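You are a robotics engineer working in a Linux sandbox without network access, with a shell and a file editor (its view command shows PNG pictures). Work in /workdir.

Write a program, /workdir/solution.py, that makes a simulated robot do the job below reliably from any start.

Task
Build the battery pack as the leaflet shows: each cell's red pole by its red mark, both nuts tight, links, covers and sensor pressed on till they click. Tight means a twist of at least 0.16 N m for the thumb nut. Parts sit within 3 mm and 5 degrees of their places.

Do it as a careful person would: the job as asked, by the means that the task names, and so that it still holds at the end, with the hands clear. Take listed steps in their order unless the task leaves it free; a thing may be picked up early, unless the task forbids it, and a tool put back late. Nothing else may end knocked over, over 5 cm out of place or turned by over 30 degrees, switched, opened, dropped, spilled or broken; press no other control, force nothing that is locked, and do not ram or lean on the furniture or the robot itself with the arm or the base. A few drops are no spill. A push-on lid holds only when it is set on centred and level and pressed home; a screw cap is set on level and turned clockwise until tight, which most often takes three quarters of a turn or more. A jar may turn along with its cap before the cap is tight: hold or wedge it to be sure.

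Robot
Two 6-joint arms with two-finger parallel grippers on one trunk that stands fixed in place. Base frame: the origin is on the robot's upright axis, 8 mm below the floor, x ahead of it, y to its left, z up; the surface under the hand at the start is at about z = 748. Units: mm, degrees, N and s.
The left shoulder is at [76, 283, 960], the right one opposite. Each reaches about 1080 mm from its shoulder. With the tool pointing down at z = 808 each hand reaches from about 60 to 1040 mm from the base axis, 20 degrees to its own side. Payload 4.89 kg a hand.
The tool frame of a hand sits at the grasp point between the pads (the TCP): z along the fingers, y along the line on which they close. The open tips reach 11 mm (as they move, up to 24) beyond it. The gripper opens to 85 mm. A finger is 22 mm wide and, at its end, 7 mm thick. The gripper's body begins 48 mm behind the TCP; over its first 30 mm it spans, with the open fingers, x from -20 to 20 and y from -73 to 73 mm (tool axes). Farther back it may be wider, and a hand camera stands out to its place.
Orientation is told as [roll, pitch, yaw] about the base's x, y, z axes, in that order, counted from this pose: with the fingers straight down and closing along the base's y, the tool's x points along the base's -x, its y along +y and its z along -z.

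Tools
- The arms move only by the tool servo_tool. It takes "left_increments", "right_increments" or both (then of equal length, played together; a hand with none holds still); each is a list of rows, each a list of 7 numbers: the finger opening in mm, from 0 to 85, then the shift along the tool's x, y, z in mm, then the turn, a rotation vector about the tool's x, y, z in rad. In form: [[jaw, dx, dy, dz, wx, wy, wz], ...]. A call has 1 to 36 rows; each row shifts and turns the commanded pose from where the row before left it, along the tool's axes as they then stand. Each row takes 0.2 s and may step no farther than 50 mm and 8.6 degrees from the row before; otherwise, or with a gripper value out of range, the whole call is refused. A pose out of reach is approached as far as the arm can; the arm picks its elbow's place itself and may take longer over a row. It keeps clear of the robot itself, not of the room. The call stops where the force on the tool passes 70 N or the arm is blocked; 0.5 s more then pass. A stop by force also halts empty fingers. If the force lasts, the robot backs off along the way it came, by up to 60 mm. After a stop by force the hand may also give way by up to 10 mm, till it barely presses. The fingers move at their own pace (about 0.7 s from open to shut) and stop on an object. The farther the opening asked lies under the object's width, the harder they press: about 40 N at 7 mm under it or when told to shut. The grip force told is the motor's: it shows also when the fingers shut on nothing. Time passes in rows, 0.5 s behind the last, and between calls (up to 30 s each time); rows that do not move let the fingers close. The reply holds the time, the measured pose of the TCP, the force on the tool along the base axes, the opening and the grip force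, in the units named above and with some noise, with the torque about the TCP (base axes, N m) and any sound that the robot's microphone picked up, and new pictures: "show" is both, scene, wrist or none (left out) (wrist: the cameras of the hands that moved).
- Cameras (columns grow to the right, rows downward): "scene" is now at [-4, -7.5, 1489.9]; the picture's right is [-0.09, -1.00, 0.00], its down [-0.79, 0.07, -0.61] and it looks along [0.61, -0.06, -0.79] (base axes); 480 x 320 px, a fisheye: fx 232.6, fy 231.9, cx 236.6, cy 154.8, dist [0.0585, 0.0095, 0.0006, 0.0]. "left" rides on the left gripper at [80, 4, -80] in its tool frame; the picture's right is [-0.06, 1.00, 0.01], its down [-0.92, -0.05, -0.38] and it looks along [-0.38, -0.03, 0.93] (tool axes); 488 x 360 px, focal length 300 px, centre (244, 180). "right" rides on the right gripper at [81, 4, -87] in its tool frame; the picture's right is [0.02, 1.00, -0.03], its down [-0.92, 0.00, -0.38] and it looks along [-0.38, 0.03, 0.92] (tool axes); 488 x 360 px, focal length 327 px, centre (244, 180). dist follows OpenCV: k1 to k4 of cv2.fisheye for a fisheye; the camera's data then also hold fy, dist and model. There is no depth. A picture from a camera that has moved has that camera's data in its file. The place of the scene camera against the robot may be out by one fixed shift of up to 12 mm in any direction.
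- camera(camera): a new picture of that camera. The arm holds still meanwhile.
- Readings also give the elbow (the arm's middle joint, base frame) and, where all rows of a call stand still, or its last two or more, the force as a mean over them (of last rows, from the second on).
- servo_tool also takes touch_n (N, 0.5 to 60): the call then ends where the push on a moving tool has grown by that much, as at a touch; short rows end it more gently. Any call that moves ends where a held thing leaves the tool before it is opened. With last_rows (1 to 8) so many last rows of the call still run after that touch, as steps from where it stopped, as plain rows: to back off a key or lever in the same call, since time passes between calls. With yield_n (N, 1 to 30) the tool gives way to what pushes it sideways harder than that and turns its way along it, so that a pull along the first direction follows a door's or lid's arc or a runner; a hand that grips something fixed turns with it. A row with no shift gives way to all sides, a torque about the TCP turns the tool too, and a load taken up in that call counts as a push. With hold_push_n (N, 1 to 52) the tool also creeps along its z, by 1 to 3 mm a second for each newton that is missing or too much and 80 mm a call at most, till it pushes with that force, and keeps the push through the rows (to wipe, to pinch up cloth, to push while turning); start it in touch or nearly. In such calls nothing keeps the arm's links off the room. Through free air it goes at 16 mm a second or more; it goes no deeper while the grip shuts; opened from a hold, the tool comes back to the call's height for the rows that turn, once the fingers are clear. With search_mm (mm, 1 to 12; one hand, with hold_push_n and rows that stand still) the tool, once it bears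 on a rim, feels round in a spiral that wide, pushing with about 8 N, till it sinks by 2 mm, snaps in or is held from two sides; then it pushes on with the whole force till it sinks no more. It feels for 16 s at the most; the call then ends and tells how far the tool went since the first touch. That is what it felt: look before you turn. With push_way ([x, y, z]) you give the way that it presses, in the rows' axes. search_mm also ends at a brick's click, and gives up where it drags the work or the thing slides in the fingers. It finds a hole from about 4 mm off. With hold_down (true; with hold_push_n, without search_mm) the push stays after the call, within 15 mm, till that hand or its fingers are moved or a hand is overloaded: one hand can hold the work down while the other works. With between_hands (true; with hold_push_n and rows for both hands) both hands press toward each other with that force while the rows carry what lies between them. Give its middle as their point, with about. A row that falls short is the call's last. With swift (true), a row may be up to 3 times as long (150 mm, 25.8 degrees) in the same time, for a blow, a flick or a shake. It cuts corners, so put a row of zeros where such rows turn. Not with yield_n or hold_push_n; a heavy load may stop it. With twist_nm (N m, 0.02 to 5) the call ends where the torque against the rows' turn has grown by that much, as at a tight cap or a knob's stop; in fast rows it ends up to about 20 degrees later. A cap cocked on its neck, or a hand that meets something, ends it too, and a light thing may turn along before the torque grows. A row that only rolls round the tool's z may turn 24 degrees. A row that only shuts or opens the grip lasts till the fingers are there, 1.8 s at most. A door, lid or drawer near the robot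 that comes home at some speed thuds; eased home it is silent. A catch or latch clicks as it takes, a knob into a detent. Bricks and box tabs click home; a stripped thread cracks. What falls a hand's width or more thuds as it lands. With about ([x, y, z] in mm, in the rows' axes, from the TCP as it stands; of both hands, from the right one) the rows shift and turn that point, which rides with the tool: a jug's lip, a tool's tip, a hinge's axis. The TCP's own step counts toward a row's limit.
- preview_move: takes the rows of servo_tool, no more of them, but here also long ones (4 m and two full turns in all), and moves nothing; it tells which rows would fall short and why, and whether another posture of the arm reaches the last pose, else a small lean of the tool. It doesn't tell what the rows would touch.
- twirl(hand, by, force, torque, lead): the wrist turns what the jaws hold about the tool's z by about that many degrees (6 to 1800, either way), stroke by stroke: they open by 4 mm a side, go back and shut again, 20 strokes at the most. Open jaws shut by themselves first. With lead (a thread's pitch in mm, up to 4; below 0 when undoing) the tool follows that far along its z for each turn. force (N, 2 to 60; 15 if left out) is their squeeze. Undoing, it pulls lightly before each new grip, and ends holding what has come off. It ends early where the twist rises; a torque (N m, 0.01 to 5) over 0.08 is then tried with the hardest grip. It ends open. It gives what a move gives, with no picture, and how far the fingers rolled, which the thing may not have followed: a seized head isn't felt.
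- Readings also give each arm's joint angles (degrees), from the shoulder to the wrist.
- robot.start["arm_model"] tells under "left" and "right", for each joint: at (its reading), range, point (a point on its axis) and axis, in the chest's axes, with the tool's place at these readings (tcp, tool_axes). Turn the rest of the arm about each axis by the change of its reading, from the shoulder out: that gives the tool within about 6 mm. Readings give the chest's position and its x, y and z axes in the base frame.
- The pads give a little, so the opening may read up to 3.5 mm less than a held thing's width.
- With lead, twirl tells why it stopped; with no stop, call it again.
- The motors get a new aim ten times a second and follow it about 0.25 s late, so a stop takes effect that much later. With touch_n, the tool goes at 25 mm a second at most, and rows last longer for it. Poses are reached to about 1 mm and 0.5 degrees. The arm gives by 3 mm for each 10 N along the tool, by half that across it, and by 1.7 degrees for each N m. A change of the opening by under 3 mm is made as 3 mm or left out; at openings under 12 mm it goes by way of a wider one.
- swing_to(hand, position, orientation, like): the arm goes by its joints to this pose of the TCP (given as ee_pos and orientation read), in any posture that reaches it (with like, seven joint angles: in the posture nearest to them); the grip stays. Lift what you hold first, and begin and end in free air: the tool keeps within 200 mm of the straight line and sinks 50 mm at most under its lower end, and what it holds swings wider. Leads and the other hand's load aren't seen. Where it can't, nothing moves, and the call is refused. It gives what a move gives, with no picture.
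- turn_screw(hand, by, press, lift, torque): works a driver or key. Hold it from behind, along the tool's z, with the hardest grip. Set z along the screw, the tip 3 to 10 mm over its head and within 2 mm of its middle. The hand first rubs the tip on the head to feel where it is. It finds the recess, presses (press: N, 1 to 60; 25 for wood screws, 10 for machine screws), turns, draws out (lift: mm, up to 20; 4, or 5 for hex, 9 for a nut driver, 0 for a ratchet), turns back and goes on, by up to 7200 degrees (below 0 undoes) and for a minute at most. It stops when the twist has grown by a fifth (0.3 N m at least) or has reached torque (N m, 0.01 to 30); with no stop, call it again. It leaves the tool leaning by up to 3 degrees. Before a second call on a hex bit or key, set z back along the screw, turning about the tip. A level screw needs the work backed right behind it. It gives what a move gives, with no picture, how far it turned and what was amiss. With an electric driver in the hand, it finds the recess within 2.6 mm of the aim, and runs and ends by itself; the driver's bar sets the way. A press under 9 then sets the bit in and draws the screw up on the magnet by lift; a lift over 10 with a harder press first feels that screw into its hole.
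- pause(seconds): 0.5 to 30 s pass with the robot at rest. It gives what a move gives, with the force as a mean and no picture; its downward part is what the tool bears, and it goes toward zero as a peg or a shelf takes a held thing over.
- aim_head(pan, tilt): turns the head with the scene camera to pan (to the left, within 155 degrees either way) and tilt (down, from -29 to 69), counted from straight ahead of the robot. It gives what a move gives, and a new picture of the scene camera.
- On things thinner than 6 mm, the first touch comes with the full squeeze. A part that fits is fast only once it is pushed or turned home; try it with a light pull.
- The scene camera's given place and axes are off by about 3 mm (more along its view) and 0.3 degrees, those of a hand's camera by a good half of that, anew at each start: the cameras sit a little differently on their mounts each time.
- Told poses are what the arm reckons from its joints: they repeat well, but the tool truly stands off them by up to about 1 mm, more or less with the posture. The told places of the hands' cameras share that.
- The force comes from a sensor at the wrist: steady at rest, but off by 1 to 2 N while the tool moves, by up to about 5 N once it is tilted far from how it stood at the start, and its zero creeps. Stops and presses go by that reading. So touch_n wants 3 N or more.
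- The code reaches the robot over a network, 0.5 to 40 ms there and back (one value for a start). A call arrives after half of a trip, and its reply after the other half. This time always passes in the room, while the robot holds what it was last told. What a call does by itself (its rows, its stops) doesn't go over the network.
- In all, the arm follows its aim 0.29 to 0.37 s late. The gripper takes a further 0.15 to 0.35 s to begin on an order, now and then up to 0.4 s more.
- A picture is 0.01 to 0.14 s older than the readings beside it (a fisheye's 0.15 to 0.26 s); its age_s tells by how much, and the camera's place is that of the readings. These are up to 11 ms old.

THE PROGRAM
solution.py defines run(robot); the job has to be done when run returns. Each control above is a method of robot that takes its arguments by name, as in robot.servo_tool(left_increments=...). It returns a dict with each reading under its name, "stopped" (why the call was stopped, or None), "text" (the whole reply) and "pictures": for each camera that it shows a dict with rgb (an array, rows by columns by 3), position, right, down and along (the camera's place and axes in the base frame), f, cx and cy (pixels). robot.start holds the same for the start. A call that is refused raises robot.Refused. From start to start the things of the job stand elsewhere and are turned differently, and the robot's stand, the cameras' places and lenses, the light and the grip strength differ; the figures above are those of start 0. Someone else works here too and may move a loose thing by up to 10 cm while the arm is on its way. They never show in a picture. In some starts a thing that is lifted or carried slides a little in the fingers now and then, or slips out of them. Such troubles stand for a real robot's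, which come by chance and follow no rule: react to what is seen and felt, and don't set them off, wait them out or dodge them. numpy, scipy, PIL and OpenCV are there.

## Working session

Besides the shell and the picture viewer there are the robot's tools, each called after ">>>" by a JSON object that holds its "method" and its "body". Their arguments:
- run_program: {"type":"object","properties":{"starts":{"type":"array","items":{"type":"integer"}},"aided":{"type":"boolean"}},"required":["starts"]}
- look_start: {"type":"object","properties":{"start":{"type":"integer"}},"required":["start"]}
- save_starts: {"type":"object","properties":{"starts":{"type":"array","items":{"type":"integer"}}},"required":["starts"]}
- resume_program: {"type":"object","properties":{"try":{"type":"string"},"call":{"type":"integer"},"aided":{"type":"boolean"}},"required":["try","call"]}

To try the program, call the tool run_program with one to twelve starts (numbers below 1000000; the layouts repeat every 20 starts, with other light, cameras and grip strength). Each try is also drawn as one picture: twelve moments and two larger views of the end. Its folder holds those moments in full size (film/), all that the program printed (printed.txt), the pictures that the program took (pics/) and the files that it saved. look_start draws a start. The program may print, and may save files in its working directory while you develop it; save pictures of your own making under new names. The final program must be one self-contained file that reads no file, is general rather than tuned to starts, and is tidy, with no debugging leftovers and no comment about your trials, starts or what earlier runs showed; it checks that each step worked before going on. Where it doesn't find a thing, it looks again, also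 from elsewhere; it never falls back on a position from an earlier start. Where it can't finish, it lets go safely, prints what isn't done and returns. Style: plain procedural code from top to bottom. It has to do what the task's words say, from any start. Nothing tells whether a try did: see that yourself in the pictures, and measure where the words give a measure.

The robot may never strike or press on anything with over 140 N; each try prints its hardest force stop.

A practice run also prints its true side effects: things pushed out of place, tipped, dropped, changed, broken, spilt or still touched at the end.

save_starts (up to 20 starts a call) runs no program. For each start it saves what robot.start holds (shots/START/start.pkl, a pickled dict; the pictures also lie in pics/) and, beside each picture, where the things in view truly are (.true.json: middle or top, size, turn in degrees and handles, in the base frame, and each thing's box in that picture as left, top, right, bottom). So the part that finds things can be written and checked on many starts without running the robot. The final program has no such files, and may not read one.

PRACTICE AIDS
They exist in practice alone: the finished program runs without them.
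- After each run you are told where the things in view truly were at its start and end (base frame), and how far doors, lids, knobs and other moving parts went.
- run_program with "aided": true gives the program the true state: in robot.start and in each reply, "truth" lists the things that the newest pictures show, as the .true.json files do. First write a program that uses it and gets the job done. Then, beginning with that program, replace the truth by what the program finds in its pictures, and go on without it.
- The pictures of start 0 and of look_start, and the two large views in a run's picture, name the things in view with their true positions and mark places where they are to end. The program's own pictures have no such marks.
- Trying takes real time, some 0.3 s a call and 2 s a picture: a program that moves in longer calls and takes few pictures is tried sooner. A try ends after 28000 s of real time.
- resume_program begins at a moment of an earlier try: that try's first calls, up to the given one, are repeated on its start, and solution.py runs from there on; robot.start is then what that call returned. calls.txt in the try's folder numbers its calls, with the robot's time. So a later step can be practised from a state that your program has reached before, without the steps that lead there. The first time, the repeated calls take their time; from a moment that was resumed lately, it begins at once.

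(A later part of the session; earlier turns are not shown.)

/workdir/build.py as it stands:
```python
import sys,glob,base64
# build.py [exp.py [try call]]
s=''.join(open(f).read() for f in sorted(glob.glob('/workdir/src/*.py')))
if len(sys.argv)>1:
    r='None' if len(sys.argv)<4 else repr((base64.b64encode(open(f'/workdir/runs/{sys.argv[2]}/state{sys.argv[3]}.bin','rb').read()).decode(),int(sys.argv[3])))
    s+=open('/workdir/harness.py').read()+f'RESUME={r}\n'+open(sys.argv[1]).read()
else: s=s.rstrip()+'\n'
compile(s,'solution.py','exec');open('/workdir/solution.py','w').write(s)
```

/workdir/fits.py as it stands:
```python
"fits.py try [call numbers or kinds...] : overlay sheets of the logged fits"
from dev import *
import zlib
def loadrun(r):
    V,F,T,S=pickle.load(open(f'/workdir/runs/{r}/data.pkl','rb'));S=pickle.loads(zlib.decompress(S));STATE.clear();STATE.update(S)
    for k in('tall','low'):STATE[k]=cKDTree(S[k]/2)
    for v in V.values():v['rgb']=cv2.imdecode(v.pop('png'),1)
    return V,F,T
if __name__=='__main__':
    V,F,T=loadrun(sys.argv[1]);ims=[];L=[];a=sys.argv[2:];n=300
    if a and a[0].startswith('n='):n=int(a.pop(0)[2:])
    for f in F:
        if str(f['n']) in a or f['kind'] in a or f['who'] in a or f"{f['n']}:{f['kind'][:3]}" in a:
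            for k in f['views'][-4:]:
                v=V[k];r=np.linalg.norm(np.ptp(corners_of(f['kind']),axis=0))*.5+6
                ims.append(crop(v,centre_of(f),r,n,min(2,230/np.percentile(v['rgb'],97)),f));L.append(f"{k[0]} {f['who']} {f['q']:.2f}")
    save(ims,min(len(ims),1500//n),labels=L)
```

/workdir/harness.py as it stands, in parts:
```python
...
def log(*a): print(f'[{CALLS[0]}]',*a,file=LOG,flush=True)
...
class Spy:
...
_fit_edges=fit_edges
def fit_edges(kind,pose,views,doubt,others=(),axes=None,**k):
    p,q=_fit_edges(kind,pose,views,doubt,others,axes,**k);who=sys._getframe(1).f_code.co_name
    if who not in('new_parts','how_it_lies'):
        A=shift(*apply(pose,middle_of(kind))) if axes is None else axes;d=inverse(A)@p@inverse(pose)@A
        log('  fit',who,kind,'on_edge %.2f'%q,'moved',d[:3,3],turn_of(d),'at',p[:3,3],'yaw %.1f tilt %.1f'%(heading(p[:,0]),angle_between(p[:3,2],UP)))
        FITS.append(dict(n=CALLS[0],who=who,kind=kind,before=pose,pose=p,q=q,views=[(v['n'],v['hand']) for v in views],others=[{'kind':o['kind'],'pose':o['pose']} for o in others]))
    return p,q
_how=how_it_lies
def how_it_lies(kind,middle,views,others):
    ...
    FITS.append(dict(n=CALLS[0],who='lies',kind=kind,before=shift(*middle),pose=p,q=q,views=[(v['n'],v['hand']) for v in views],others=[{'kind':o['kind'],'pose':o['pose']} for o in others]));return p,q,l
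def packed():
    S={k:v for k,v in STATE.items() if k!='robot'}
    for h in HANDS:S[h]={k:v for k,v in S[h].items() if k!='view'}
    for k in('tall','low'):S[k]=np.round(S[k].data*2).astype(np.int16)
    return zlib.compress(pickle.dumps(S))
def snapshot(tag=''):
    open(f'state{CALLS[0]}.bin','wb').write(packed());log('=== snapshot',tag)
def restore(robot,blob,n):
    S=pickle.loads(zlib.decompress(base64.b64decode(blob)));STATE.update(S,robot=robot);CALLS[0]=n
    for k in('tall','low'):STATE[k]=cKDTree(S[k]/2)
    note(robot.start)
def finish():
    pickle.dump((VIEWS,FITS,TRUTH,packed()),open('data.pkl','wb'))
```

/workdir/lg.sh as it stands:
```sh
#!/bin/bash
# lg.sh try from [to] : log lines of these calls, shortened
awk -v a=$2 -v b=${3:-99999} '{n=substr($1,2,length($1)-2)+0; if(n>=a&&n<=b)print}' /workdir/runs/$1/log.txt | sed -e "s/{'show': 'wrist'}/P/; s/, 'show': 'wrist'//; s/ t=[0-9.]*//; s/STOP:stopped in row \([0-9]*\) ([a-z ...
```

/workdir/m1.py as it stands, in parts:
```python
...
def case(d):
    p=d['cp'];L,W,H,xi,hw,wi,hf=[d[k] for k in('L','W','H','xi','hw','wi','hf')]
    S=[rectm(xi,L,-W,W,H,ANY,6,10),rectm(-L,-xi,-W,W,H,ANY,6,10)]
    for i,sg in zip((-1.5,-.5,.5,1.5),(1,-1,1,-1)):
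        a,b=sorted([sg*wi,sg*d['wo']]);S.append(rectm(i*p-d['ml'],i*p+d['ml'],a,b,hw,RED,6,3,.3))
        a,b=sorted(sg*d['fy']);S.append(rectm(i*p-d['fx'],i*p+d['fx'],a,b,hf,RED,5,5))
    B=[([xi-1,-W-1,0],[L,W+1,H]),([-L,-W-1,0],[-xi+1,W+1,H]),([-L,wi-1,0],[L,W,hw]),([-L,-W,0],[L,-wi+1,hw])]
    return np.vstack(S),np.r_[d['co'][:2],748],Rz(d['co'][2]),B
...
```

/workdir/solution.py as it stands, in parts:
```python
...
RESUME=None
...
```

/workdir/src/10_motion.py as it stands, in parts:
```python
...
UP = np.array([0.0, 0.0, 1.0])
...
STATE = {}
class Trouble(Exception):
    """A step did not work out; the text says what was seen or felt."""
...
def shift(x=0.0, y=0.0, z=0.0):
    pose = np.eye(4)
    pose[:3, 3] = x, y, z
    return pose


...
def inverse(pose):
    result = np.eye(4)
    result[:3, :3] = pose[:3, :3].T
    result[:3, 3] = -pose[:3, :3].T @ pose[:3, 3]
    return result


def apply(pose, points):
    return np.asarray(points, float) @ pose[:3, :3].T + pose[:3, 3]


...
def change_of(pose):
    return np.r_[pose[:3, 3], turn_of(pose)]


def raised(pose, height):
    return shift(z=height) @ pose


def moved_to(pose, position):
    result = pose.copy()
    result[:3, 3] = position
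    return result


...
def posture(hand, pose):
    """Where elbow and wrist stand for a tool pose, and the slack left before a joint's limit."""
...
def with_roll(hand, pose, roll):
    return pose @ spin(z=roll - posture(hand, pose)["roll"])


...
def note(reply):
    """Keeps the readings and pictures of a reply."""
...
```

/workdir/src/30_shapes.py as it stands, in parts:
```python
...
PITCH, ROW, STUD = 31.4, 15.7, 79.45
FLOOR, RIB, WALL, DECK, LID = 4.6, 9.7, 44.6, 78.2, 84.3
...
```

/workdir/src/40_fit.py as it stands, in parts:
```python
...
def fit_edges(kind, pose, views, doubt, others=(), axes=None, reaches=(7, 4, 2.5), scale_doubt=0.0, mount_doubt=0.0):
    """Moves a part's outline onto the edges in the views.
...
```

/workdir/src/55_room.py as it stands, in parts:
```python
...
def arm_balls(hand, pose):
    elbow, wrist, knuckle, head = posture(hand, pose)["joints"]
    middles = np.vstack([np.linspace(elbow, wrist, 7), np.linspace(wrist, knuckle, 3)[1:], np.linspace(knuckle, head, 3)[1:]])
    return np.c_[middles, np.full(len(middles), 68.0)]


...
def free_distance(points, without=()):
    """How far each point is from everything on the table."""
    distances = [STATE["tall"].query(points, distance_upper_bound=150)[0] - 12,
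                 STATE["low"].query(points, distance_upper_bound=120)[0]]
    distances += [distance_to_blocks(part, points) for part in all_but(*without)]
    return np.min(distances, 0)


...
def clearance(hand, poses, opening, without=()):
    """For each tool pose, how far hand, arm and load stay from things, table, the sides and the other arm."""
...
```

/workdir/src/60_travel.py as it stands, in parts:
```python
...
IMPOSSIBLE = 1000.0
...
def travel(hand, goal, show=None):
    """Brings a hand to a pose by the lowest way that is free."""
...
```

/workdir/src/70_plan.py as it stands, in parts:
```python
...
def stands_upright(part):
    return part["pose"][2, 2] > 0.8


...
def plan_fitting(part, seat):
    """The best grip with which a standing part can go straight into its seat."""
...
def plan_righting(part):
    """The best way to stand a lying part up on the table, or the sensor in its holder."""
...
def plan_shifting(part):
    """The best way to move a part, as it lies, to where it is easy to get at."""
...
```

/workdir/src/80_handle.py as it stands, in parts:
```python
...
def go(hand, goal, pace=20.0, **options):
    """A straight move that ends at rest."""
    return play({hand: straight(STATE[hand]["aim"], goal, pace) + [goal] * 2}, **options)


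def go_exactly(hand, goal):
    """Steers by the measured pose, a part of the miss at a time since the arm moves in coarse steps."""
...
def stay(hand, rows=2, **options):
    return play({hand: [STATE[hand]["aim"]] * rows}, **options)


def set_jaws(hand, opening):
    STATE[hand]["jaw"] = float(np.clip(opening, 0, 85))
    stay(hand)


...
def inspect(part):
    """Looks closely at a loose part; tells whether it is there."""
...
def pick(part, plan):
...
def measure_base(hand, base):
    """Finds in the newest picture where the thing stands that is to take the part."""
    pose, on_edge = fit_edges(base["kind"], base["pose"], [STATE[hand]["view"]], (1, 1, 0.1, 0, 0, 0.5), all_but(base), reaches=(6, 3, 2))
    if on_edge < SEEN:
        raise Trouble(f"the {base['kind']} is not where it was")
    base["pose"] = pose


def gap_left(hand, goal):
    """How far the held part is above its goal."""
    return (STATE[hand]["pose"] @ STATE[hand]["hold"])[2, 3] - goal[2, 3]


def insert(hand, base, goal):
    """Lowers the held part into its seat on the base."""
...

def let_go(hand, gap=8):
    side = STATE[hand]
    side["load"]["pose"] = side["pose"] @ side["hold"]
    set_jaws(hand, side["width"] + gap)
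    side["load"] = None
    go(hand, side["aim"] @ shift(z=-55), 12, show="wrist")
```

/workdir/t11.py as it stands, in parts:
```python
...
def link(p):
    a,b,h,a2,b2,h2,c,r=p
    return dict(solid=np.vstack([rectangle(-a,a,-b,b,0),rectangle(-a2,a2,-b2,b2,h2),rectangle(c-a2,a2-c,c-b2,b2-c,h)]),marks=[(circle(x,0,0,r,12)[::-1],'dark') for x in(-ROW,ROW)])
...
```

```bash
cd /workdir && python - <<'E'
from fits import *
V,F,T=loadrun('019_start0');h='right';p=STATE[h]['pose'];print(posture(h,p)['joints'],posture(h,p)['roll'])
print(clearance(h,[p],40));b=arm_balls(h,p);print(np.c_[b,free_distance(b[:,:3])-68])
t=STATE['tall'].data;m=np.linalg.norm(t[:,:2]-(638,-437),axis=1)<90;print(t[m].min(0),t[m].max(0),m.sum())
part=[q for q in STATE['parts'] if q['kind']=='nut'][0];seat=STATE['case']['pose']@shift(STUD,0,LID)
a=plan_fitting(part,seat);print(a['hand'],a['cost']);a=plan_shifting(part);print(a['hand'],a['cost'],a['lean'])
E
ls runs/019_start0/film | tail -1
```

```text
[[ 367.93 -400.44 1252.38]
 [ 690.8  -379.81 1031.03]
 [ 682.26 -246.18 1031.03]
 [ 782.04 -239.81 1033.94]] -169.64899574858487
[-29.8]
[[ 367.93 -400.44 1252.38   68.    520.73]
 [ 421.74 -397.   1215.49   68.    466.43]
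 [ 475.55 -393.56 1178.6    68.    414.88]
 [ 529.36 -390.12 1141.71   68.    367.04]
 [ 583.17 -386.69 1104.82   68.     41.27]
 [ 636.98 -383.25 1067.92   68.      3.93]
 [ 690.8  -379.81 1031.03   68.    -29.8 ]
 [ 686.53 -313.   1031.03   68.      6.4 ]
 [ 682.26 -246.18 1031.03   68.     65.98]
 [ 732.15 -243.   1032.49   68.    170.37]
 [ 782.04 -239.81 1033.94   68.    176.93]]
[ 576. -492.  780.] [ 696. -384.  984.] 1656
right 2093.237851661324
right 28.32566032611591 20
11_608s.png
```

View /workdir/runs/019_start0/film.png

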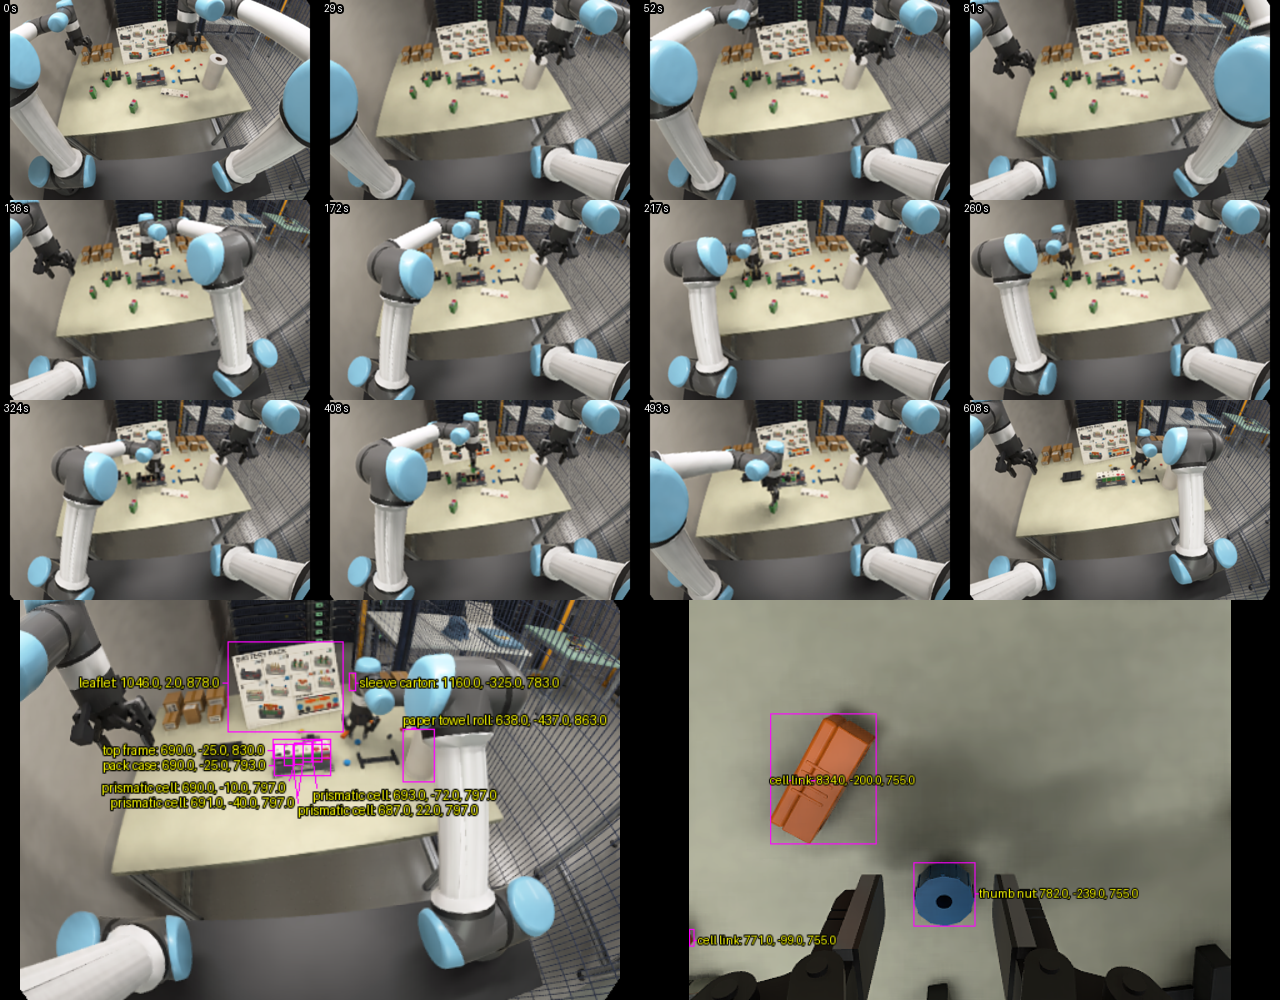

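```bash
cd /workdir && python - <<'E'
s=open('src/80_handle.py').read()
s=s.replace('''def let_go(''','''def set_down(hand, goal):
    """Lowers the held part onto the table."""
    side = STATE[hand]
    travel(hand, raised(goal, 30) @ inverse(side["hold"]), show="wrist")
    measure_hold(hand, (0.5, 0.5, 2, 0.1, 2, 0.3))
    home = goal @ inverse(side["hold"])
    if not go(hand, raised(home, 7), 4, touch_n=4)["stopped"]:
        go(hand, raised(home, -5), 1, touch_n=3)


def let_go(''')
open('src/80_handle.py','w').write(s)
s=open('src/70_plan.py').read()
s+='''def make_plan(part, base, seat):
    """The next thing to do with a part: fit it, stand it up, or first move it to a better place."""
    plan = dict(plan_fitting(part, base["pose"] @ seat), base=base) if stands_upright(part) else plan_righting(part)
    if plan["cost"] > 130 and part["kind"] != "barrier":
        other = plan_shifting(part)
        plan = other if other["cost"] + 90 < plan["cost"] else plan
    if plan["cost"] >= IMPOSSIBLE:
        raise Trouble(f"no hand gets at the {part['kind']}")
    return plan


'''
open('src/70_plan.py','w').write(s)
s=open('harness.py').read()
s=s.replace("def packed():","""_plan=make_plan
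def make_plan(part,base,seat):
    p=_plan(part,base,seat);log('  plan',part['kind'],p['hand'],'lean',p['lean'],'cost %.0f'%p['cost'],p.get('base',{}).get('kind','table'),p['goal'][:3,3]);return p
def packed():""")
s=s.replace("who not in('new_parts','how_it_lies')","who not in('new_parts','how_it_lies','measure_hold')")
s=s.replace("_how=how_it_lies","""_mh=measure_hold
def measure_hold(hand,*a):
    S=STATE[hand];b=S['pose']@S['hold'];r=_mh(hand,*a);p=S['pose']@S['hold'];A=S['pose']@shift(z=15);k=S['load']['kind'];q=_fit_edges(k,p,[S['view']],[.01]*6,reaches=(2,))[1]
    log('  fit hold',k,'on_edge %.2f'%q,'moved',change_of(inverse(A)@p@inverse(b)@A),'at',p[:3,3])
    FITS.append(dict(n=CALLS[0],who='hold',kind=k,before=b,pose=p,q=q,views=[(S['view']['n'],hand)],others=[]));return r
_how=how_it_lies""")
open('harness.py','w').write(s)
E
cat > exp3.py <<'E'
def bring(kind,base,seat):
    part=[p for p in STATE['parts'] if p['kind']==kind and not p.get('fitted')][0]
    for i in range(4):
        if not inspect(part):raise Trouble('gone')
        plan=make_plan(part,base,seat);h=plan['hand'];pick(part,plan)
        if plan.get('base') is base:return part,plan
        if 'base' in plan:insert(h,plan['base'],plan['goal'])
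        else:set_down(h,plan['goal'])
        let_go(h);snapshot('down')
def run(robot):
    robot=Spy(robot)
    try:
        restore(robot,*RESUME);s=STATE['scale'];case=STATE['case'];fr=[p for p in STATE['parts'] if p['kind']=='frame'][0]
        part,plan=bring('nut',case,shift(STUD*s,0,LID*s));h=plan['hand'];S=STATE[h];goal=plan['goal']
        travel(h,raised(goal,27)@inverse(S['hold']),show='wrist');measure_hold(h,(.3,.5,4,.1,.5,.3));l=inverse(case['pose'])@goal;measure_base(h,fr);goal=case['pose']@l
        go_exactly(h,raised(goal,12)@inverse(S['hold']));STATE['goal']=goal;snapshot('nut above')
        go(h,raised(goal,-3)@inverse(S['hold']),1,touch_n=4,show='wrist');print('nut gap',gap_left(h,goal));snapshot('nut on')
        for i in range(3):
            r=note(robot.twirl(hand=h,by=1080,force=15,torque=.2,lead=1));S['aim']=S['pose'];S['jaw']=S['opening'];print('nut gap',gap_left(h,goal),{k:v for k,v in r.items() if not k.startswith(('left','right','chest','head')) and k not in('text','pictures','truth')});stay(h,show='wrist')
            if r['stopped']:break
        let_go(h);part['fitted']=True;snapshot('nut done')
        part,plan=bring('link',fr,shift(0,-ROW*s,6.1*s));h=plan['hand'];snapshot('link held');insert(h,fr,plan['goal']);print('link gap',gap_left(h,plan['goal']));snapshot('link in')
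    except Trouble as e: print(e)
    finally: finish()
E
python build.py exp3.py 019_start0 150; tail -3 runs/019_start0/calls.txt
```

```text
152 597.0 s servo_tool
153 605.7 s servo_tool
154 608.1 s servo_tool
```

>>> {"method": "resume_program", "body": {"try": "019_start0", "call": 150, "aided": true}}

```text
start 0: the program ran to its end; ended at 976 s after 69 calls; force stops 0; side effects: pk link1 is still touched; picture: runs/020_start0/film.png
truly, at the start (base frame, mm): prismatic cell middle [713.0, 130.0, 793.0], turned -71.0 degrees; prismatic cell middle [473.0, 89.0, 793.0], turned -116.0 degrees; prismatic cell middle [702.0, 271.0, 793.0], turned 66.0 degrees; prismatic cell middle [607.0, 364.0, 793.0], turned 93.0 degrees; heat barrier middle [773.0, 305.0, 783.0], turned -86.0 degrees; heat barrier middle [776.0, 261.0, 783.0], turned -86.0 degrees; heat barrier middle [779.0, 217.0, 783.0], turned -86.0 degrees; top frame middle [581.0, -174.0, 751.0], turned -105.0 degrees; thumb nut middle [679.0, -181.0, 755.0], turned -115.0 degrees; thumb nut middle [782.0, -239.0, 755.0], turned 26.0 degrees; cell link middle [771.0, -99.0, 755.0], turned -91.0 degrees; cell link middle [834.0, -200.0, 755.0], turned 140.0 degrees; cell link middle [911.0, -336.0, 755.0], turned 111.0 degrees; pole cover middle [807.0, -370.0, 756.0], turned 135.0 degrees; temperature sensor middle [868.0, -28.0, 754.0], turned -58.0 degrees; paper towel roll middle [638.0, -437.0, 863.0], turned -131.0 degrees
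truly, at the end (base frame, mm): prismatic cell middle [689.0, -10.0, 797.0], turned 94.0 degrees; prismatic cell middle [693.0, -73.0, 797.0], turned 93.0 degrees; prismatic cell middle [691.0, -41.0, 797.0], turned -87.0 degrees; prismatic cell middle [687.0, 21.0, 797.0], turned -86.0 degrees; heat barrier middle [691.0, -57.0, 789.0], turned -86.0 degrees; heat barrier middle [690.0, -26.0, 789.0], turned -86.0 degrees; heat barrier middle [688.0, 6.0, 789.0], turned -86.0 degrees; top frame middle [690.0, -25.0, 830.0], turned -86.0 degrees; thumb nut middle [679.0, -181.0, 755.0], turned -115.0 degrees; thumb nut middle [694.0, -105.0, 840.0], turned 59.0 degrees; cell link middle [771.0, -99.0, 755.0], turned -91.0 degrees; cell link middle [674.0, -26.0, 843.0], turned -87.0 degrees; pack case middle [690.0, -25.0, 793.0], turned -86.0 degrees; leaflet middle [1046.0, 2.0, 878.0], turned -77.0 degrees
nut gap 7.029317361431254
nut gap 6.5465122068396795 {'stopped': None, 'time_s': 755.6, 'fingers rolled': 1040.0, 'strokes': 7}
nut gap 5.835846805003598 {'stopped': None, 'time_s': 820.0, 'fingers rolled': 900.0, 'strokes': 6}
nut gap 5.823694603374861 {'stopped': 'the twist at the wrist rose to the torque asked for', 'time_s': 843.8, 'fingers rolled': 39.0, 'strokes': 2}
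link gap 1.7737011955633761
```

```bash
cd /workdir && W=500 ./lg.sh 020_start0 143 | grep -v "look_round\|\] pick\|let_go"
```

```text
[152] lies nut on_edge 0.83 lead 0.18 at [ 781. -239.1 747.3] z axis [0.01 0.01 1. ]
[154] lies nut on_edge 0.79 lead 0.32 at [ 781.18 -239.23 747.62] z axis [-0. 0.01 1. ]
[154] plan nut right lean 20 cost 28 table [ 560. -107.12 747.61]
[155] bring>pick>travel r 16 P [797.6,-237.5,809.7] F [0.7,-1.6,0.3] T [0.25,0.05,-0.1] w 40.0 0.1 
[155] fit pick nut on_edge 0.79 moved [ 0.08 0.1 -0.01] [ 0. -0. -0.01] at [ 781.26 -239.13 747.62] yaw -25.5 tilt 0.3
[156] bring>pick r 11 {'touch_n': 5} [786.7,-238.3,777.8] F [0.4,-1.3,0.4] T [0.2,0.02,-0.1] w 40.0 0.1 
[158] bring>pick r 6 [785.9,-238.1,807.5] F [1.0,-1.1,-1.1] T [0.18,0.16,-0.09] w 22.0 39.2 
[159] bring>set_down>travel r 20 P [566.0,-104.4,807.2] F [0.5,-0.5,-0.1] T [0.08,0.05,-0.06] w 22.0 39.9 
[159] fit hold nut on_edge 0.68 moved [-0.02 0. 1.47 -0. 0.16 -0.01] at [ 560.84 -107.38 775.51]
[160] bring>set_down r 8 {'touch_n': 4} [565.9,-104.2,785.9] F [0.6,-1.3,-0.5] T [0.18,0.1,-0.1] w 22.0 39.8 
[161] bring>set_down r 15 {'touch_n': 3} [566.1,-104.0,778.1] F [0.0,-1.4,0.6] T [0.22,-0.02,-0.07] w 22.0 39.5 TOUCH 11
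[163] === snapshot down
[165] lies nut on_edge 0.88 lead 0.19 at [ 561.06 -107.32 747.57] z axis [0. 0.01 1. ]
[168] lies nut on_edge 0.81 lead 0.51 at [ 561.03 -107.46 747.63] z axis [0. 0.01 1. ]
[168] plan nut right lean 0 cost 0 case [ 695.41 -104.84 831.87]
[169] bring>pick>travel r 25 P [561.3,-107.3,805.4] F [-0.3,0.5,-0.1] T [-0.07,-0.03,0.0] w 39.6 0.1 
[169] fit pick nut on_edge 0.88 moved [-0.1 -0.07 -0.01] [ 0. 0. -0.01] at [ 560.93 -107.52 747.62] yaw -83.8 tilt 0.7
[170] bring>pick r 10 {'touch_n': 5} [561.4,-107.4,774.7] F [-0.1,-0.2,0.6] T [0.03,-0.02,0.0] w 39.6 0.1 
[172] bring>pick r 6 [560.8,-107.5,805.6] F [0.4,0.5,-0.8] T [-0.07,0.07,-0.01] w 22.8 39.7 
[173] <module>>travel r 32 P [694.8,-104.8,886.6] F [0.0,0.0,-0.2] T [0.0,0.0,0.0] w 22.8 39.6 
[173] fit hold nut on_edge 0.72 moved [-0.25 0.36 -0.09 -0. 0. -0. ] at [ 695.65 -104.42 859.61]
[173] fit measure_base frame on_edge 0.92 moved [ 0.47 -0.19 -0.05] [0. 0. 0.04] at [690.18 -25.4 826.21] yaw -86.2 tilt 0.1
[174] go_exactly r 5 [694.5,-105.6,871.8] F [0.1,-0.2,0.1] T [0.02,0.03,-0.01] w 22.8 39.5 
[175] go_exactly r 3 [694.7,-105.5,870.7] F [-0.2,-0.3,0.2] T [0.06,-0.01,-0.01] w 22.8 39.5 
[175] === snapshot nut above
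[176] <module> r 17 {'touch_n': 4} [694.4,-105.0,865.9] F [0.0,-0.3,0.2] T [0.06,0.08,0.0] w 22.0 40.3 TOUCH 6
[176] === snapshot nut on
[177] _run_module_as_main>_run_code><module> r 0 {'by': 1080,'force': 15,'torque': 0.2,'lead': 1} [694.0,-104.4,865.4] F [0.1,-0.2,0.1] T [0.04,0.01,-0.02] w 34.0 0.0 fingers rolled: 1040.0 / strokes: 7
[178] <module> r 2 P [694.0,-104.4,865.4] F [0.3,-0.4,0.3] T [0.06,0.05,-0.02] w 34.0 0.0 
[179] _run_module_as_main>_run_code><module> r 0 {'by': 1080,'force': 15,'torque': 0.2,'lead': 1} [694.7,-104.9,864.7] F [0.7,0.0,0.4] T [-0.01,0.09,-0.02] w 32.8 0.0 fingers rolled: 900.0 / strokes: 6
[180] <module> r 2 P [694.7,-104.9,864.6] F [0.6,0.0,0.1] T [0.01,0.08,-0.02] w 32.8 0.0 
[181] _run_module_as_main>_run_code><module> r 0 {'by': 1080,'force': 15,'torque': 0.2,'lead': 1} [694.7,-104.2,864.7] F [0.3,-0.4,0.7] T [0.07,0.05,-0.01] w 33.2 0.1 STOP:the twist at the wrist rose to the torque asked for fingers rolled: 39.0 / strokes: 2 / stopped: the twist at the wrist rose to the torque asked for
[182] <module> r 2 P [694.7,-104.2,864.7] F [0.1,0.0,0.4] T [0.01,0.01,-0.01] w 33.2 0.0 
[184] === snapshot nut done
[187] lies link on_edge 0.89 lead 0.26 at [ 828.76 -207.12 755.08] z axis [ 0.64 0.76 -0.04]
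[187] plan link right lean 10 cost 23 table [540. -95.47 754.46]
[188] bring>pick>travel r 22 P [842.4,-205.4,808.8] F [0.0,-1.0,0.2] T [0.17,-0.02,-0.04] w 32.8 0.1 
[188] fit pick link on_edge 0.89 moved [-0.07 0.27 -0. ] [ 0. 0. -0.03] at [ 828.69 -206.85 755.08] yaw 139.9 tilt 92.2
[189] bring>pick r 11 {'touch_n': 5} [837.0,-202.4,774.2] F [0.7,-0.7,0.7] T [0.13,0.08,-0.01] w 32.8 0.0 
[191] bring>pick r 6 [837.4,-202.2,804.7] F [0.4,-0.5,-0.8] T [0.11,0.06,-0.03] w 16.8 40.0 
[192] bring>set_down>travel r 26 P [543.7,-86.3,804.6] F [0.6,-0.5,0.3] T [0.1,0.07,-0.02] w 16.8 40.0 
[192] fit hold link on_edge 0.70 moved [ 0.1 -0.02 0.75 -0. -0.01 0.09] at [539.97 -94.63 784.03]
[193] bring>set_down r 8 {'touch_n': 4} [544.5,-86.5,782.9] F [0.1,-0.5,0.3] T [0.11,-0.01,-0.04] w 16.8 40.4 
[194] bring>set_down r 15 {'touch_n': 3} [543.7,-86.5,774.9] F [0.3,-0.4,0.8] T [0.08,0.04,-0.03] w 16.8 40.1 TOUCH 12
[196] === snapshot down
[198] lies link on_edge 0.80 lead 0.24 at [539.65 -95.33 755.21] z axis [ 0.01 1. -0.04]
[198] plan link right lean 56 cost 7 table [540. -87.12 747.61]
[199] bring>pick>travel r 21 P [540.3,-44.0,785.0] F [1.3,-1.0,-0.5] T [-0.04,0.09,-0.19] w 61.2 0.0 
[199] fit pick link on_edge 0.91 moved [ 0.08 0.29 -0.01] [-0. 0. 0.21] at [539.76 -95.04 755.2 ] yaw 179.6 tilt 92.3
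[200] bring>pick r 10 {'touch_n': 5} [540.1,-68.7,769.4] F [1.2,-0.3,-0.3] T [-0.07,0.09,-0.17] w 61.2 0.0 
[202] bring>pick r 6 [539.8,-68.8,799.1] F [1.1,-1.0,-1.2] T [-0.1,0.06,-0.17] w 45.2 38.8 
[203] bring>set_down>travel r 23 P [540.0,-102.6,804.0] F [0.7,-0.1,0.3] T [0.01,0.1,0.05] w 45.2 39.2 
[203] fit hold link on_edge 0.88 moved [-0.14 0.17 -0.09 0.01 0.23 -0.09] at [539.94 -87.19 778.3 ]
[204] bring>set_down r 8 {'touch_n': 4} [539.8,-102.8,780.1] F [1.0,-0.9,1.2] T [0.06,0.12,0.08] w 45.2 39.8 
[205] bring>set_down r 14 {'touch_n': 3} [539.9,-102.5,773.4] F [0.9,-1.0,1.7] T [0.07,0.12,0.07] w 45.2 39.4 TOUCH 9
[207] === snapshot down
[209] lies link on_edge 0.79 lead 0.41 at [539.91 -87.6 747.92] z axis [-0.01 -0. 1. ]
[209] plan link right lean 0 cost 1 frame [674.53 -26.43 832.33]
[210] bring>pick>travel r 32 P [540.0,-88.1,809.1] F [0.9,0.2,0.1] T [-0.01,0.14,0.0] w 29.6 0.0 
[210] fit pick link on_edge 0.81 moved [-0.17 0.07 -0.01] [-0. -0. 0.12] at [539.74 -87.53 747.92] yaw -0.3 tilt 0.6
[211] bring>pick r 11 {'touch_n': 5} [540.4,-87.8,776.2] F [0.2,0.0,1.0] T [0.01,0.03,0.01] w 29.6 0.0 
[213] bring>pick r 6 [539.9,-88.0,806.5] F [0.3,-0.2,-0.4] T [0.03,0.05,-0.02] w 14.0 39.8 
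[213] === snapshot link held
[214] insert>travel r 24 P [675.3,-26.3,890.1] F [-0.3,-0.4,0.4] T [0.05,-0.03,-0.01] w 14.0 39.8 
[214] fit hold link on_edge 0.72 moved [-0.13 0.52 0.12 -0. 0.1 0. ] at [674.78 -27.19 861.71]
[214] fit measure_base frame on_edge 0.86 moved [-1.04 -0.63 -0.03] [-0. -0. -0.31] at [689.14 -26.03 826.17] yaw -86.6 tilt 0.1
[215] insert>go_exactly r 5 [674.8,-26.5,875.6] F [0.2,-0.2,0.6] T [0.03,0.04,0.0] w 14.0 39.9 
[216] insert>go_exactly r 3 [674.8,-26.4,875.7] F [0.2,-0.2,0.4] T [0.04,0.05,0.01] w 13.6 39.8 
[217] insert>go_exactly r 3 [674.0,-26.2,876.6] F [0.3,0.1,0.3] T [-0.01,0.05,-0.01] w 13.6 39.8 
[218] insert>go_exactly r 3 [674.1,-26.3,875.5] F [0.0,-0.6,0.4] T [0.1,0.01,0.0] w 13.6 39.8 
[219] insert r 15 {'touch_n': 4} [673.9,-26.2,862.5] F [0.3,0.2,1.9] T [0.0,0.08,0.01] w 13.6 39.8 TOUCH 12
[219] === snapshot link in
```

```bash
cd /workdir
cat > exp4.py <<'E'
def run(robot):
    robot=Spy(robot)
    try:
        restore(robot,*RESUME);s=STATE['scale'];case=STATE['case'];fr=[p for p in STATE['parts'] if p['kind']=='frame'][0];h='right';S=STATE[h];goal=fr['pose']@shift(0,-ROW*s,6.1*s);link=S['load']
        def tell(t,r):print(t,'gap %.1f'%gap_left(h,goal),S['force'],{k:v for k,v in r.items() if not k.startswith(('left','right','chest','head','time')) and k not in('text','pictures','truth')})
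        for f in(10,20,30,40,50):tell(f,stay(h,6,hold_push_n=f))
        let_go(h);link['fitted']=True;snapshot('link done')
        set_jaws(h,0);p=moved_to(S['pose'],apply(goal,(0,0,16.7*s+23.7)));go(h,raised(p,6));tell('touch',go(h,raised(p,-3),1,touch_n=4));print(S['pose'][2,3]-p[2,3]);tell('press',stay(h,10,hold_push_n=50));print(S['pose'][2,3]-p[2,3]);go(h,raised(p,50))
        nut=[p for p in STATE['parts'] if p['kind']=='nut' and p.get('fitted')][0];nut['pose']=moved_to(nut['pose'],apply(fr['pose'],(STUD*s,0,6.1*s)))
        p=with_roll(h,moved_to(S['pose'],nut['pose'][:3,3]+27.5*UP),-60);S['jaw']=36;travel(h,raised(p,30),show='wrist')
        nut['pose']=fit_edges('nut',nut['pose'],[S['view']],(1,1,.1,0,0,0))[0];p=moved_to(p,nut['pose'][:3,3]+27.5*UP);go_exactly(h,p);snapshot('on nut')
        for t in(.2,.25,.3,.4,.5,.7,1):
            tell(t,note(robot.twirl(hand=h,by=200,force=15,torque=t,lead=1)));S['aim']=S['pose'];S['jaw']=S['opening'];stay(h,show='wrist');measure_base(h,fr)
    except Trouble as e: print(e)
    finally: finish()
E
python build.py exp4.py 020_start0 219
```

```text
(no output)
```

>>> {"method": "resume_program", "body": {"try": "020_start0", "call": 219, "aided": true}}

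```text
start 0: the program ran to its end; ended at 1107 s after 28 calls; force stops 0; side effects: the hand isn't clear of pk nut1; picture: runs/021_start0/film.png
truly, at the start (base frame, mm): prismatic cell middle [713.0, 130.0, 793.0], turned -71.0 degrees; prismatic cell middle [473.0, 89.0, 793.0], turned -116.0 degrees; prismatic cell middle [702.0, 271.0, 793.0], turned 66.0 degrees; prismatic cell middle [607.0, 364.0, 793.0], turned 93.0 degrees; heat barrier middle [773.0, 305.0, 783.0], turned -86.0 degrees; heat barrier middle [776.0, 261.0, 783.0], turned -86.0 degrees; heat barrier middle [779.0, 217.0, 783.0], turned -86.0 degrees; top frame middle [581.0, -174.0, 751.0], turned -105.0 degrees; thumb nut middle [679.0, -181.0, 755.0], turned -115.0 degrees; thumb nut middle [782.0, -239.0, 755.0], turned 26.0 degrees; cell link middle [771.0, -99.0, 755.0], turned -91.0 degrees; cell link middle [834.0, -200.0, 755.0], turned 140.0 degrees; cell link middle [911.0, -336.0, 755.0], turned 111.0 degrees; pole cover middle [807.0, -370.0, 756.0], turned 135.0 degrees; temperature sensor middle [868.0, -28.0, 754.0], turned -58.0 degrees; paper towel roll middle [638.0, -437.0, 863.0], turned -131.0 degrees
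truly, at the end (base frame, mm): prismatic cell middle [689.0, -10.0, 797.0], turned 93.0 degrees; prismatic cell middle [693.0, -73.0, 797.0], turned 93.0 degrees; prismatic cell middle [691.0, -41.0, 797.0], turned -87.0 degrees; prismatic cell middle [687.0, 22.0, 797.0], turned -86.0 degrees; heat barrier middle [691.0, -57.0, 789.0], turned -87.0 degrees; heat barrier middle [690.0, -25.0, 789.0], turned -87.0 degrees; heat barrier middle [688.0, 6.0, 789.0], turned -86.0 degrees; top frame middle [690.0, -25.0, 830.0], turned -87.0 degrees; thumb nut middle [679.0, -181.0, 755.0], turned -115.0 degrees; thumb nut middle [694.0, -105.0, 840.0], turned 22.0 degrees; cell link middle [606.0, -55.0, 771.0], turned -142.0 degrees; pack case middle [689.0, -25.0, 793.0], turned -87.0 degrees; paper towel roll middle [638.0, -437.0, 863.0], turned -131.0 degrees; leaflet middle [1046.0, 2.0, 878.0], turned -77.0 degrees
10 gap -24.1 [0.4 0.  0.3] {'stopped': None}
20 gap -44.4 [-3.3 -1.6 19.5] {'stopped': None}
30 gap -44.4 [-4.7 -2.  29.4] {'stopped': None}
40 gap -44.4 [-7.1 -1.9 40.9] {'stopped': None}
50 gap -44.4 [-8.3 -3.  51.7] {'stopped': None}
touch gap 9.0 [0.4 0.4 0.9] {'stopped': None}
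-2.995049254588139
press gap -4.7 [-10.6  -5.9  49.8] {'stopped': None}
-16.695049254588184
0.2 gap -0.8 [0.6 0.  0.6] {'stopped': 'the twist at the wrist rose to the torque asked for', 'fingers rolled': 0.0, 'strokes': 2}
0.25 gap -0.7 [ 0.  -0.3  0.4] {'stopped': 'the twist at the wrist rose to the torque asked for', 'fingers rolled': 0.0, 'strokes': 2}
0.3 gap -0.4 [ 0.4 -0.1  0.5] {'stopped': 'the twist at the wrist rose to the torque asked for', 'fingers rolled': 0.0, 'strokes': 2}
0.4 gap -0.3 [ 0.3 -0.4  0.6] {'stopped': 'the twist at the wrist rose to the torque asked for', 'fingers rolled': 0.0, 'strokes': 2}
0.5 gap -0.2 [0.7 0.3 0.1] {'stopped': 'the twist at the wrist rose to the torque asked for', 'fingers rolled': 0.0, 'strokes': 2}
0.7 gap -0.1 [0.1 0.2 0.7] {'stopped': 'the twist at the wrist rose to the torque asked for', 'fingers rolled': 12.0, 'strokes': 2}
1 gap -0.4 [0.3 0.  0.3] {'stopped': None, 'fingers rolled': 200.0, 'strokes': 3}
```

```bash
cd /workdir && W=300 ./lg.sh 021_start0 143 | grep "fit\|sound"; python - <<'E'
from fits import *
V,F,T=loadrun('021_start0')
for n,t in T[-16::2]: print(n,[ (u['centre'],u['yaw']) for u in t if 'nut' in u['name'] and u['centre'][2]>800 or 'case' in u['name']])
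E
```

```text
[232] fit run nut on_edge 0.89 moved [-0.3 -0.46 -0.01] [0. 0. 0.] at [ 693.64 -105.78 832.27] yaw 171.1 tilt 0.7
[235] fit measure_base frame on_edge 0.75 moved [ 0.54 0.41 -0. ] [-0. -0. -0.37] at [689.69 -25.61 826.17] yaw -86.9 tilt 0.1
[237] fit measure_base frame on_edge 0.72 moved [ 0.31 -0.33 -0.01] [-0. -0. -0.19] at [690. -25.94 826.16] yaw -87.1 tilt 0.1
[239] fit measure_base frame on_edge 0.72 moved [ 0.07 0.11 -0.01] [-0. -0. -0.1] at [690.07 -25.83 826.14] yaw -87.2 tilt 0.1
[241] fit measure_base frame on_edge 0.69 moved [-0.09 0.15 -0.01] [0. 0. 0.1] at [689.99 -25.69 826.14] yaw -87.1 tilt 0.1
[243] fit measure_base frame on_edge 0.66 moved [-0.58 0.01 -0.01] [0. 0. 0.45] at [689.41 -25.67 826.13] yaw -86.7 tilt 0.1
[245] fit measure_base frame on_edge 0.77 moved [ 0.03 0.13 -0.02] [-0. -0. -0.1] at [689.43 -25.55 826.11] yaw -86.8 tilt 0.1
[247] fit measure_base frame on_edge 0.83 moved [ 0.13 0.12 -0.02] [-0. -0. -0.04] at [689.57 -25.43 826.1 ] yaw -86.8 tilt 0.1
232 [([695.0, -105.0, 840.0], 59.0), ([690.0, -25.0, 793.0], -86.0)]
234 [([694.0, -105.0, 840.0], 51.0), ([689.0, -25.0, 793.0], -87.0)]
236 [([694.0, -105.0, 840.0], 50.0), ([689.0, -25.0, 793.0], -87.0)]
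238 [([694.0, -105.0, 840.0], 49.0), ([689.0, -25.0, 793.0], -87.0)]
240 [([694.0, -105.0, 840.0], 41.0), ([689.0, -25.0, 793.0], -86.0)]
242 [([694.0, -105.0, 840.0], 33.0), ([689.0, -25.0, 793.0], -86.0)]
244 [([694.0, -105.0, 840.0], 25.0), ([689.0, -25.0, 793.0], -87.0)]
246 [([694.0, -105.0, 840.0], 22.0), ([689.0, -25.0, 793.0], -87.0)]
```

```bash
cd /workdir && W=300 ./lg.sh 021_start0 143 231; sed -n '215,221p' runs/021_start0/calls.txt; sed -n '215,221p' runs/020_start0/calls.txt; diff <(head -219 runs/021_start0/calls.txt) runs/020_start0/calls.txt | head -4
```

```text
[220] <module> r 6 {'hold_push_n': 10} [612.1,-53.2,836.6] F [0.4,0.0,0.3] T [0.01,0.05,0.0] w 0.0 32.4 
[221] <module> r 6 {'hold_push_n': 20} [612.7,-52.4,816.3] F [-3.3,-1.6,19.5] T [-0.1,0.24,-0.01] w 0.0 30.2 
[222] <module> r 6 {'hold_push_n': 30} [612.6,-52.5,816.3] F [-4.7,-2.0,29.4] T [-0.11,0.31,-0.02] w 0.0 30.2 
[223] <module> r 6 {'hold_push_n': 40} [612.9,-52.3,816.3] F [-7.1,-1.9,40.9] T [-0.22,0.44,-0.01] w 0.0 29.6 
[224] <module> r 6 {'hold_push_n': 50} [612.8,-52.2,816.3] F [-8.3,-3.0,51.7] T [-0.33,0.58,-0.03] w 0.0 30.0 
[225] let_go>set_jaws r 2 [613.9,-52.2,816.6] F [-0.3,-0.5,0.8] T [0.09,-0.04,-0.01] w 22.0 0.0 
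[226] let_go r 7 P [612.3,-52.8,848.7] F [0.5,-0.2,-0.2] T [0.04,0.09,0.0] w 22.0 0.1 
[226] === snapshot link done
[227] set_jaws r 2 [612.3,-52.8,848.7] F [0.4,-0.1,-0.4] T [0.03,0.07,0.0] w 0.0 32.6 
[228] <module> r 6 [672.8,-27.0,878.7] F [-0.3,-0.4,0.1] T [0.05,-0.04,-0.01] w 0.0 31.9 
[229] <module> r 12 {'touch_n': 4} [673.3,-27.2,869.7] F [0.4,0.4,0.9] T [-0.04,0.09,0.0] w 0.0 32.3 
[230] <module> r 10 {'hold_push_n': 50} [673.3,-27.3,856.0] F [-10.6,-5.9,49.8] T [-0.19,0.44,-0.02] w 0.0 30.1 
[231] <module> r 6 [673.7,-27.3,898.5] F [-0.1,0.4,-0.3] T [-0.05,0.0,0.0] w 0.0 31.8 
215 966.9 s servo_tool
216 968.1 s servo_tool
217 969.4 s servo_tool
218 970.7 s servo_tool
219 974.3 s servo_tool
220 976.2 s servo_tool
221 978.1 s servo_tool
215 969.2 s servo_tool
216 970.5 s servo_tool
217 971.8 s servo_tool
218 973.0 s servo_tool
219 976.0 s servo_tool
214,219c214,219
< 214 965.1 s servo_tool
< 215 966.9 s servo_tool
< 216 968.1 s servo_tool
```

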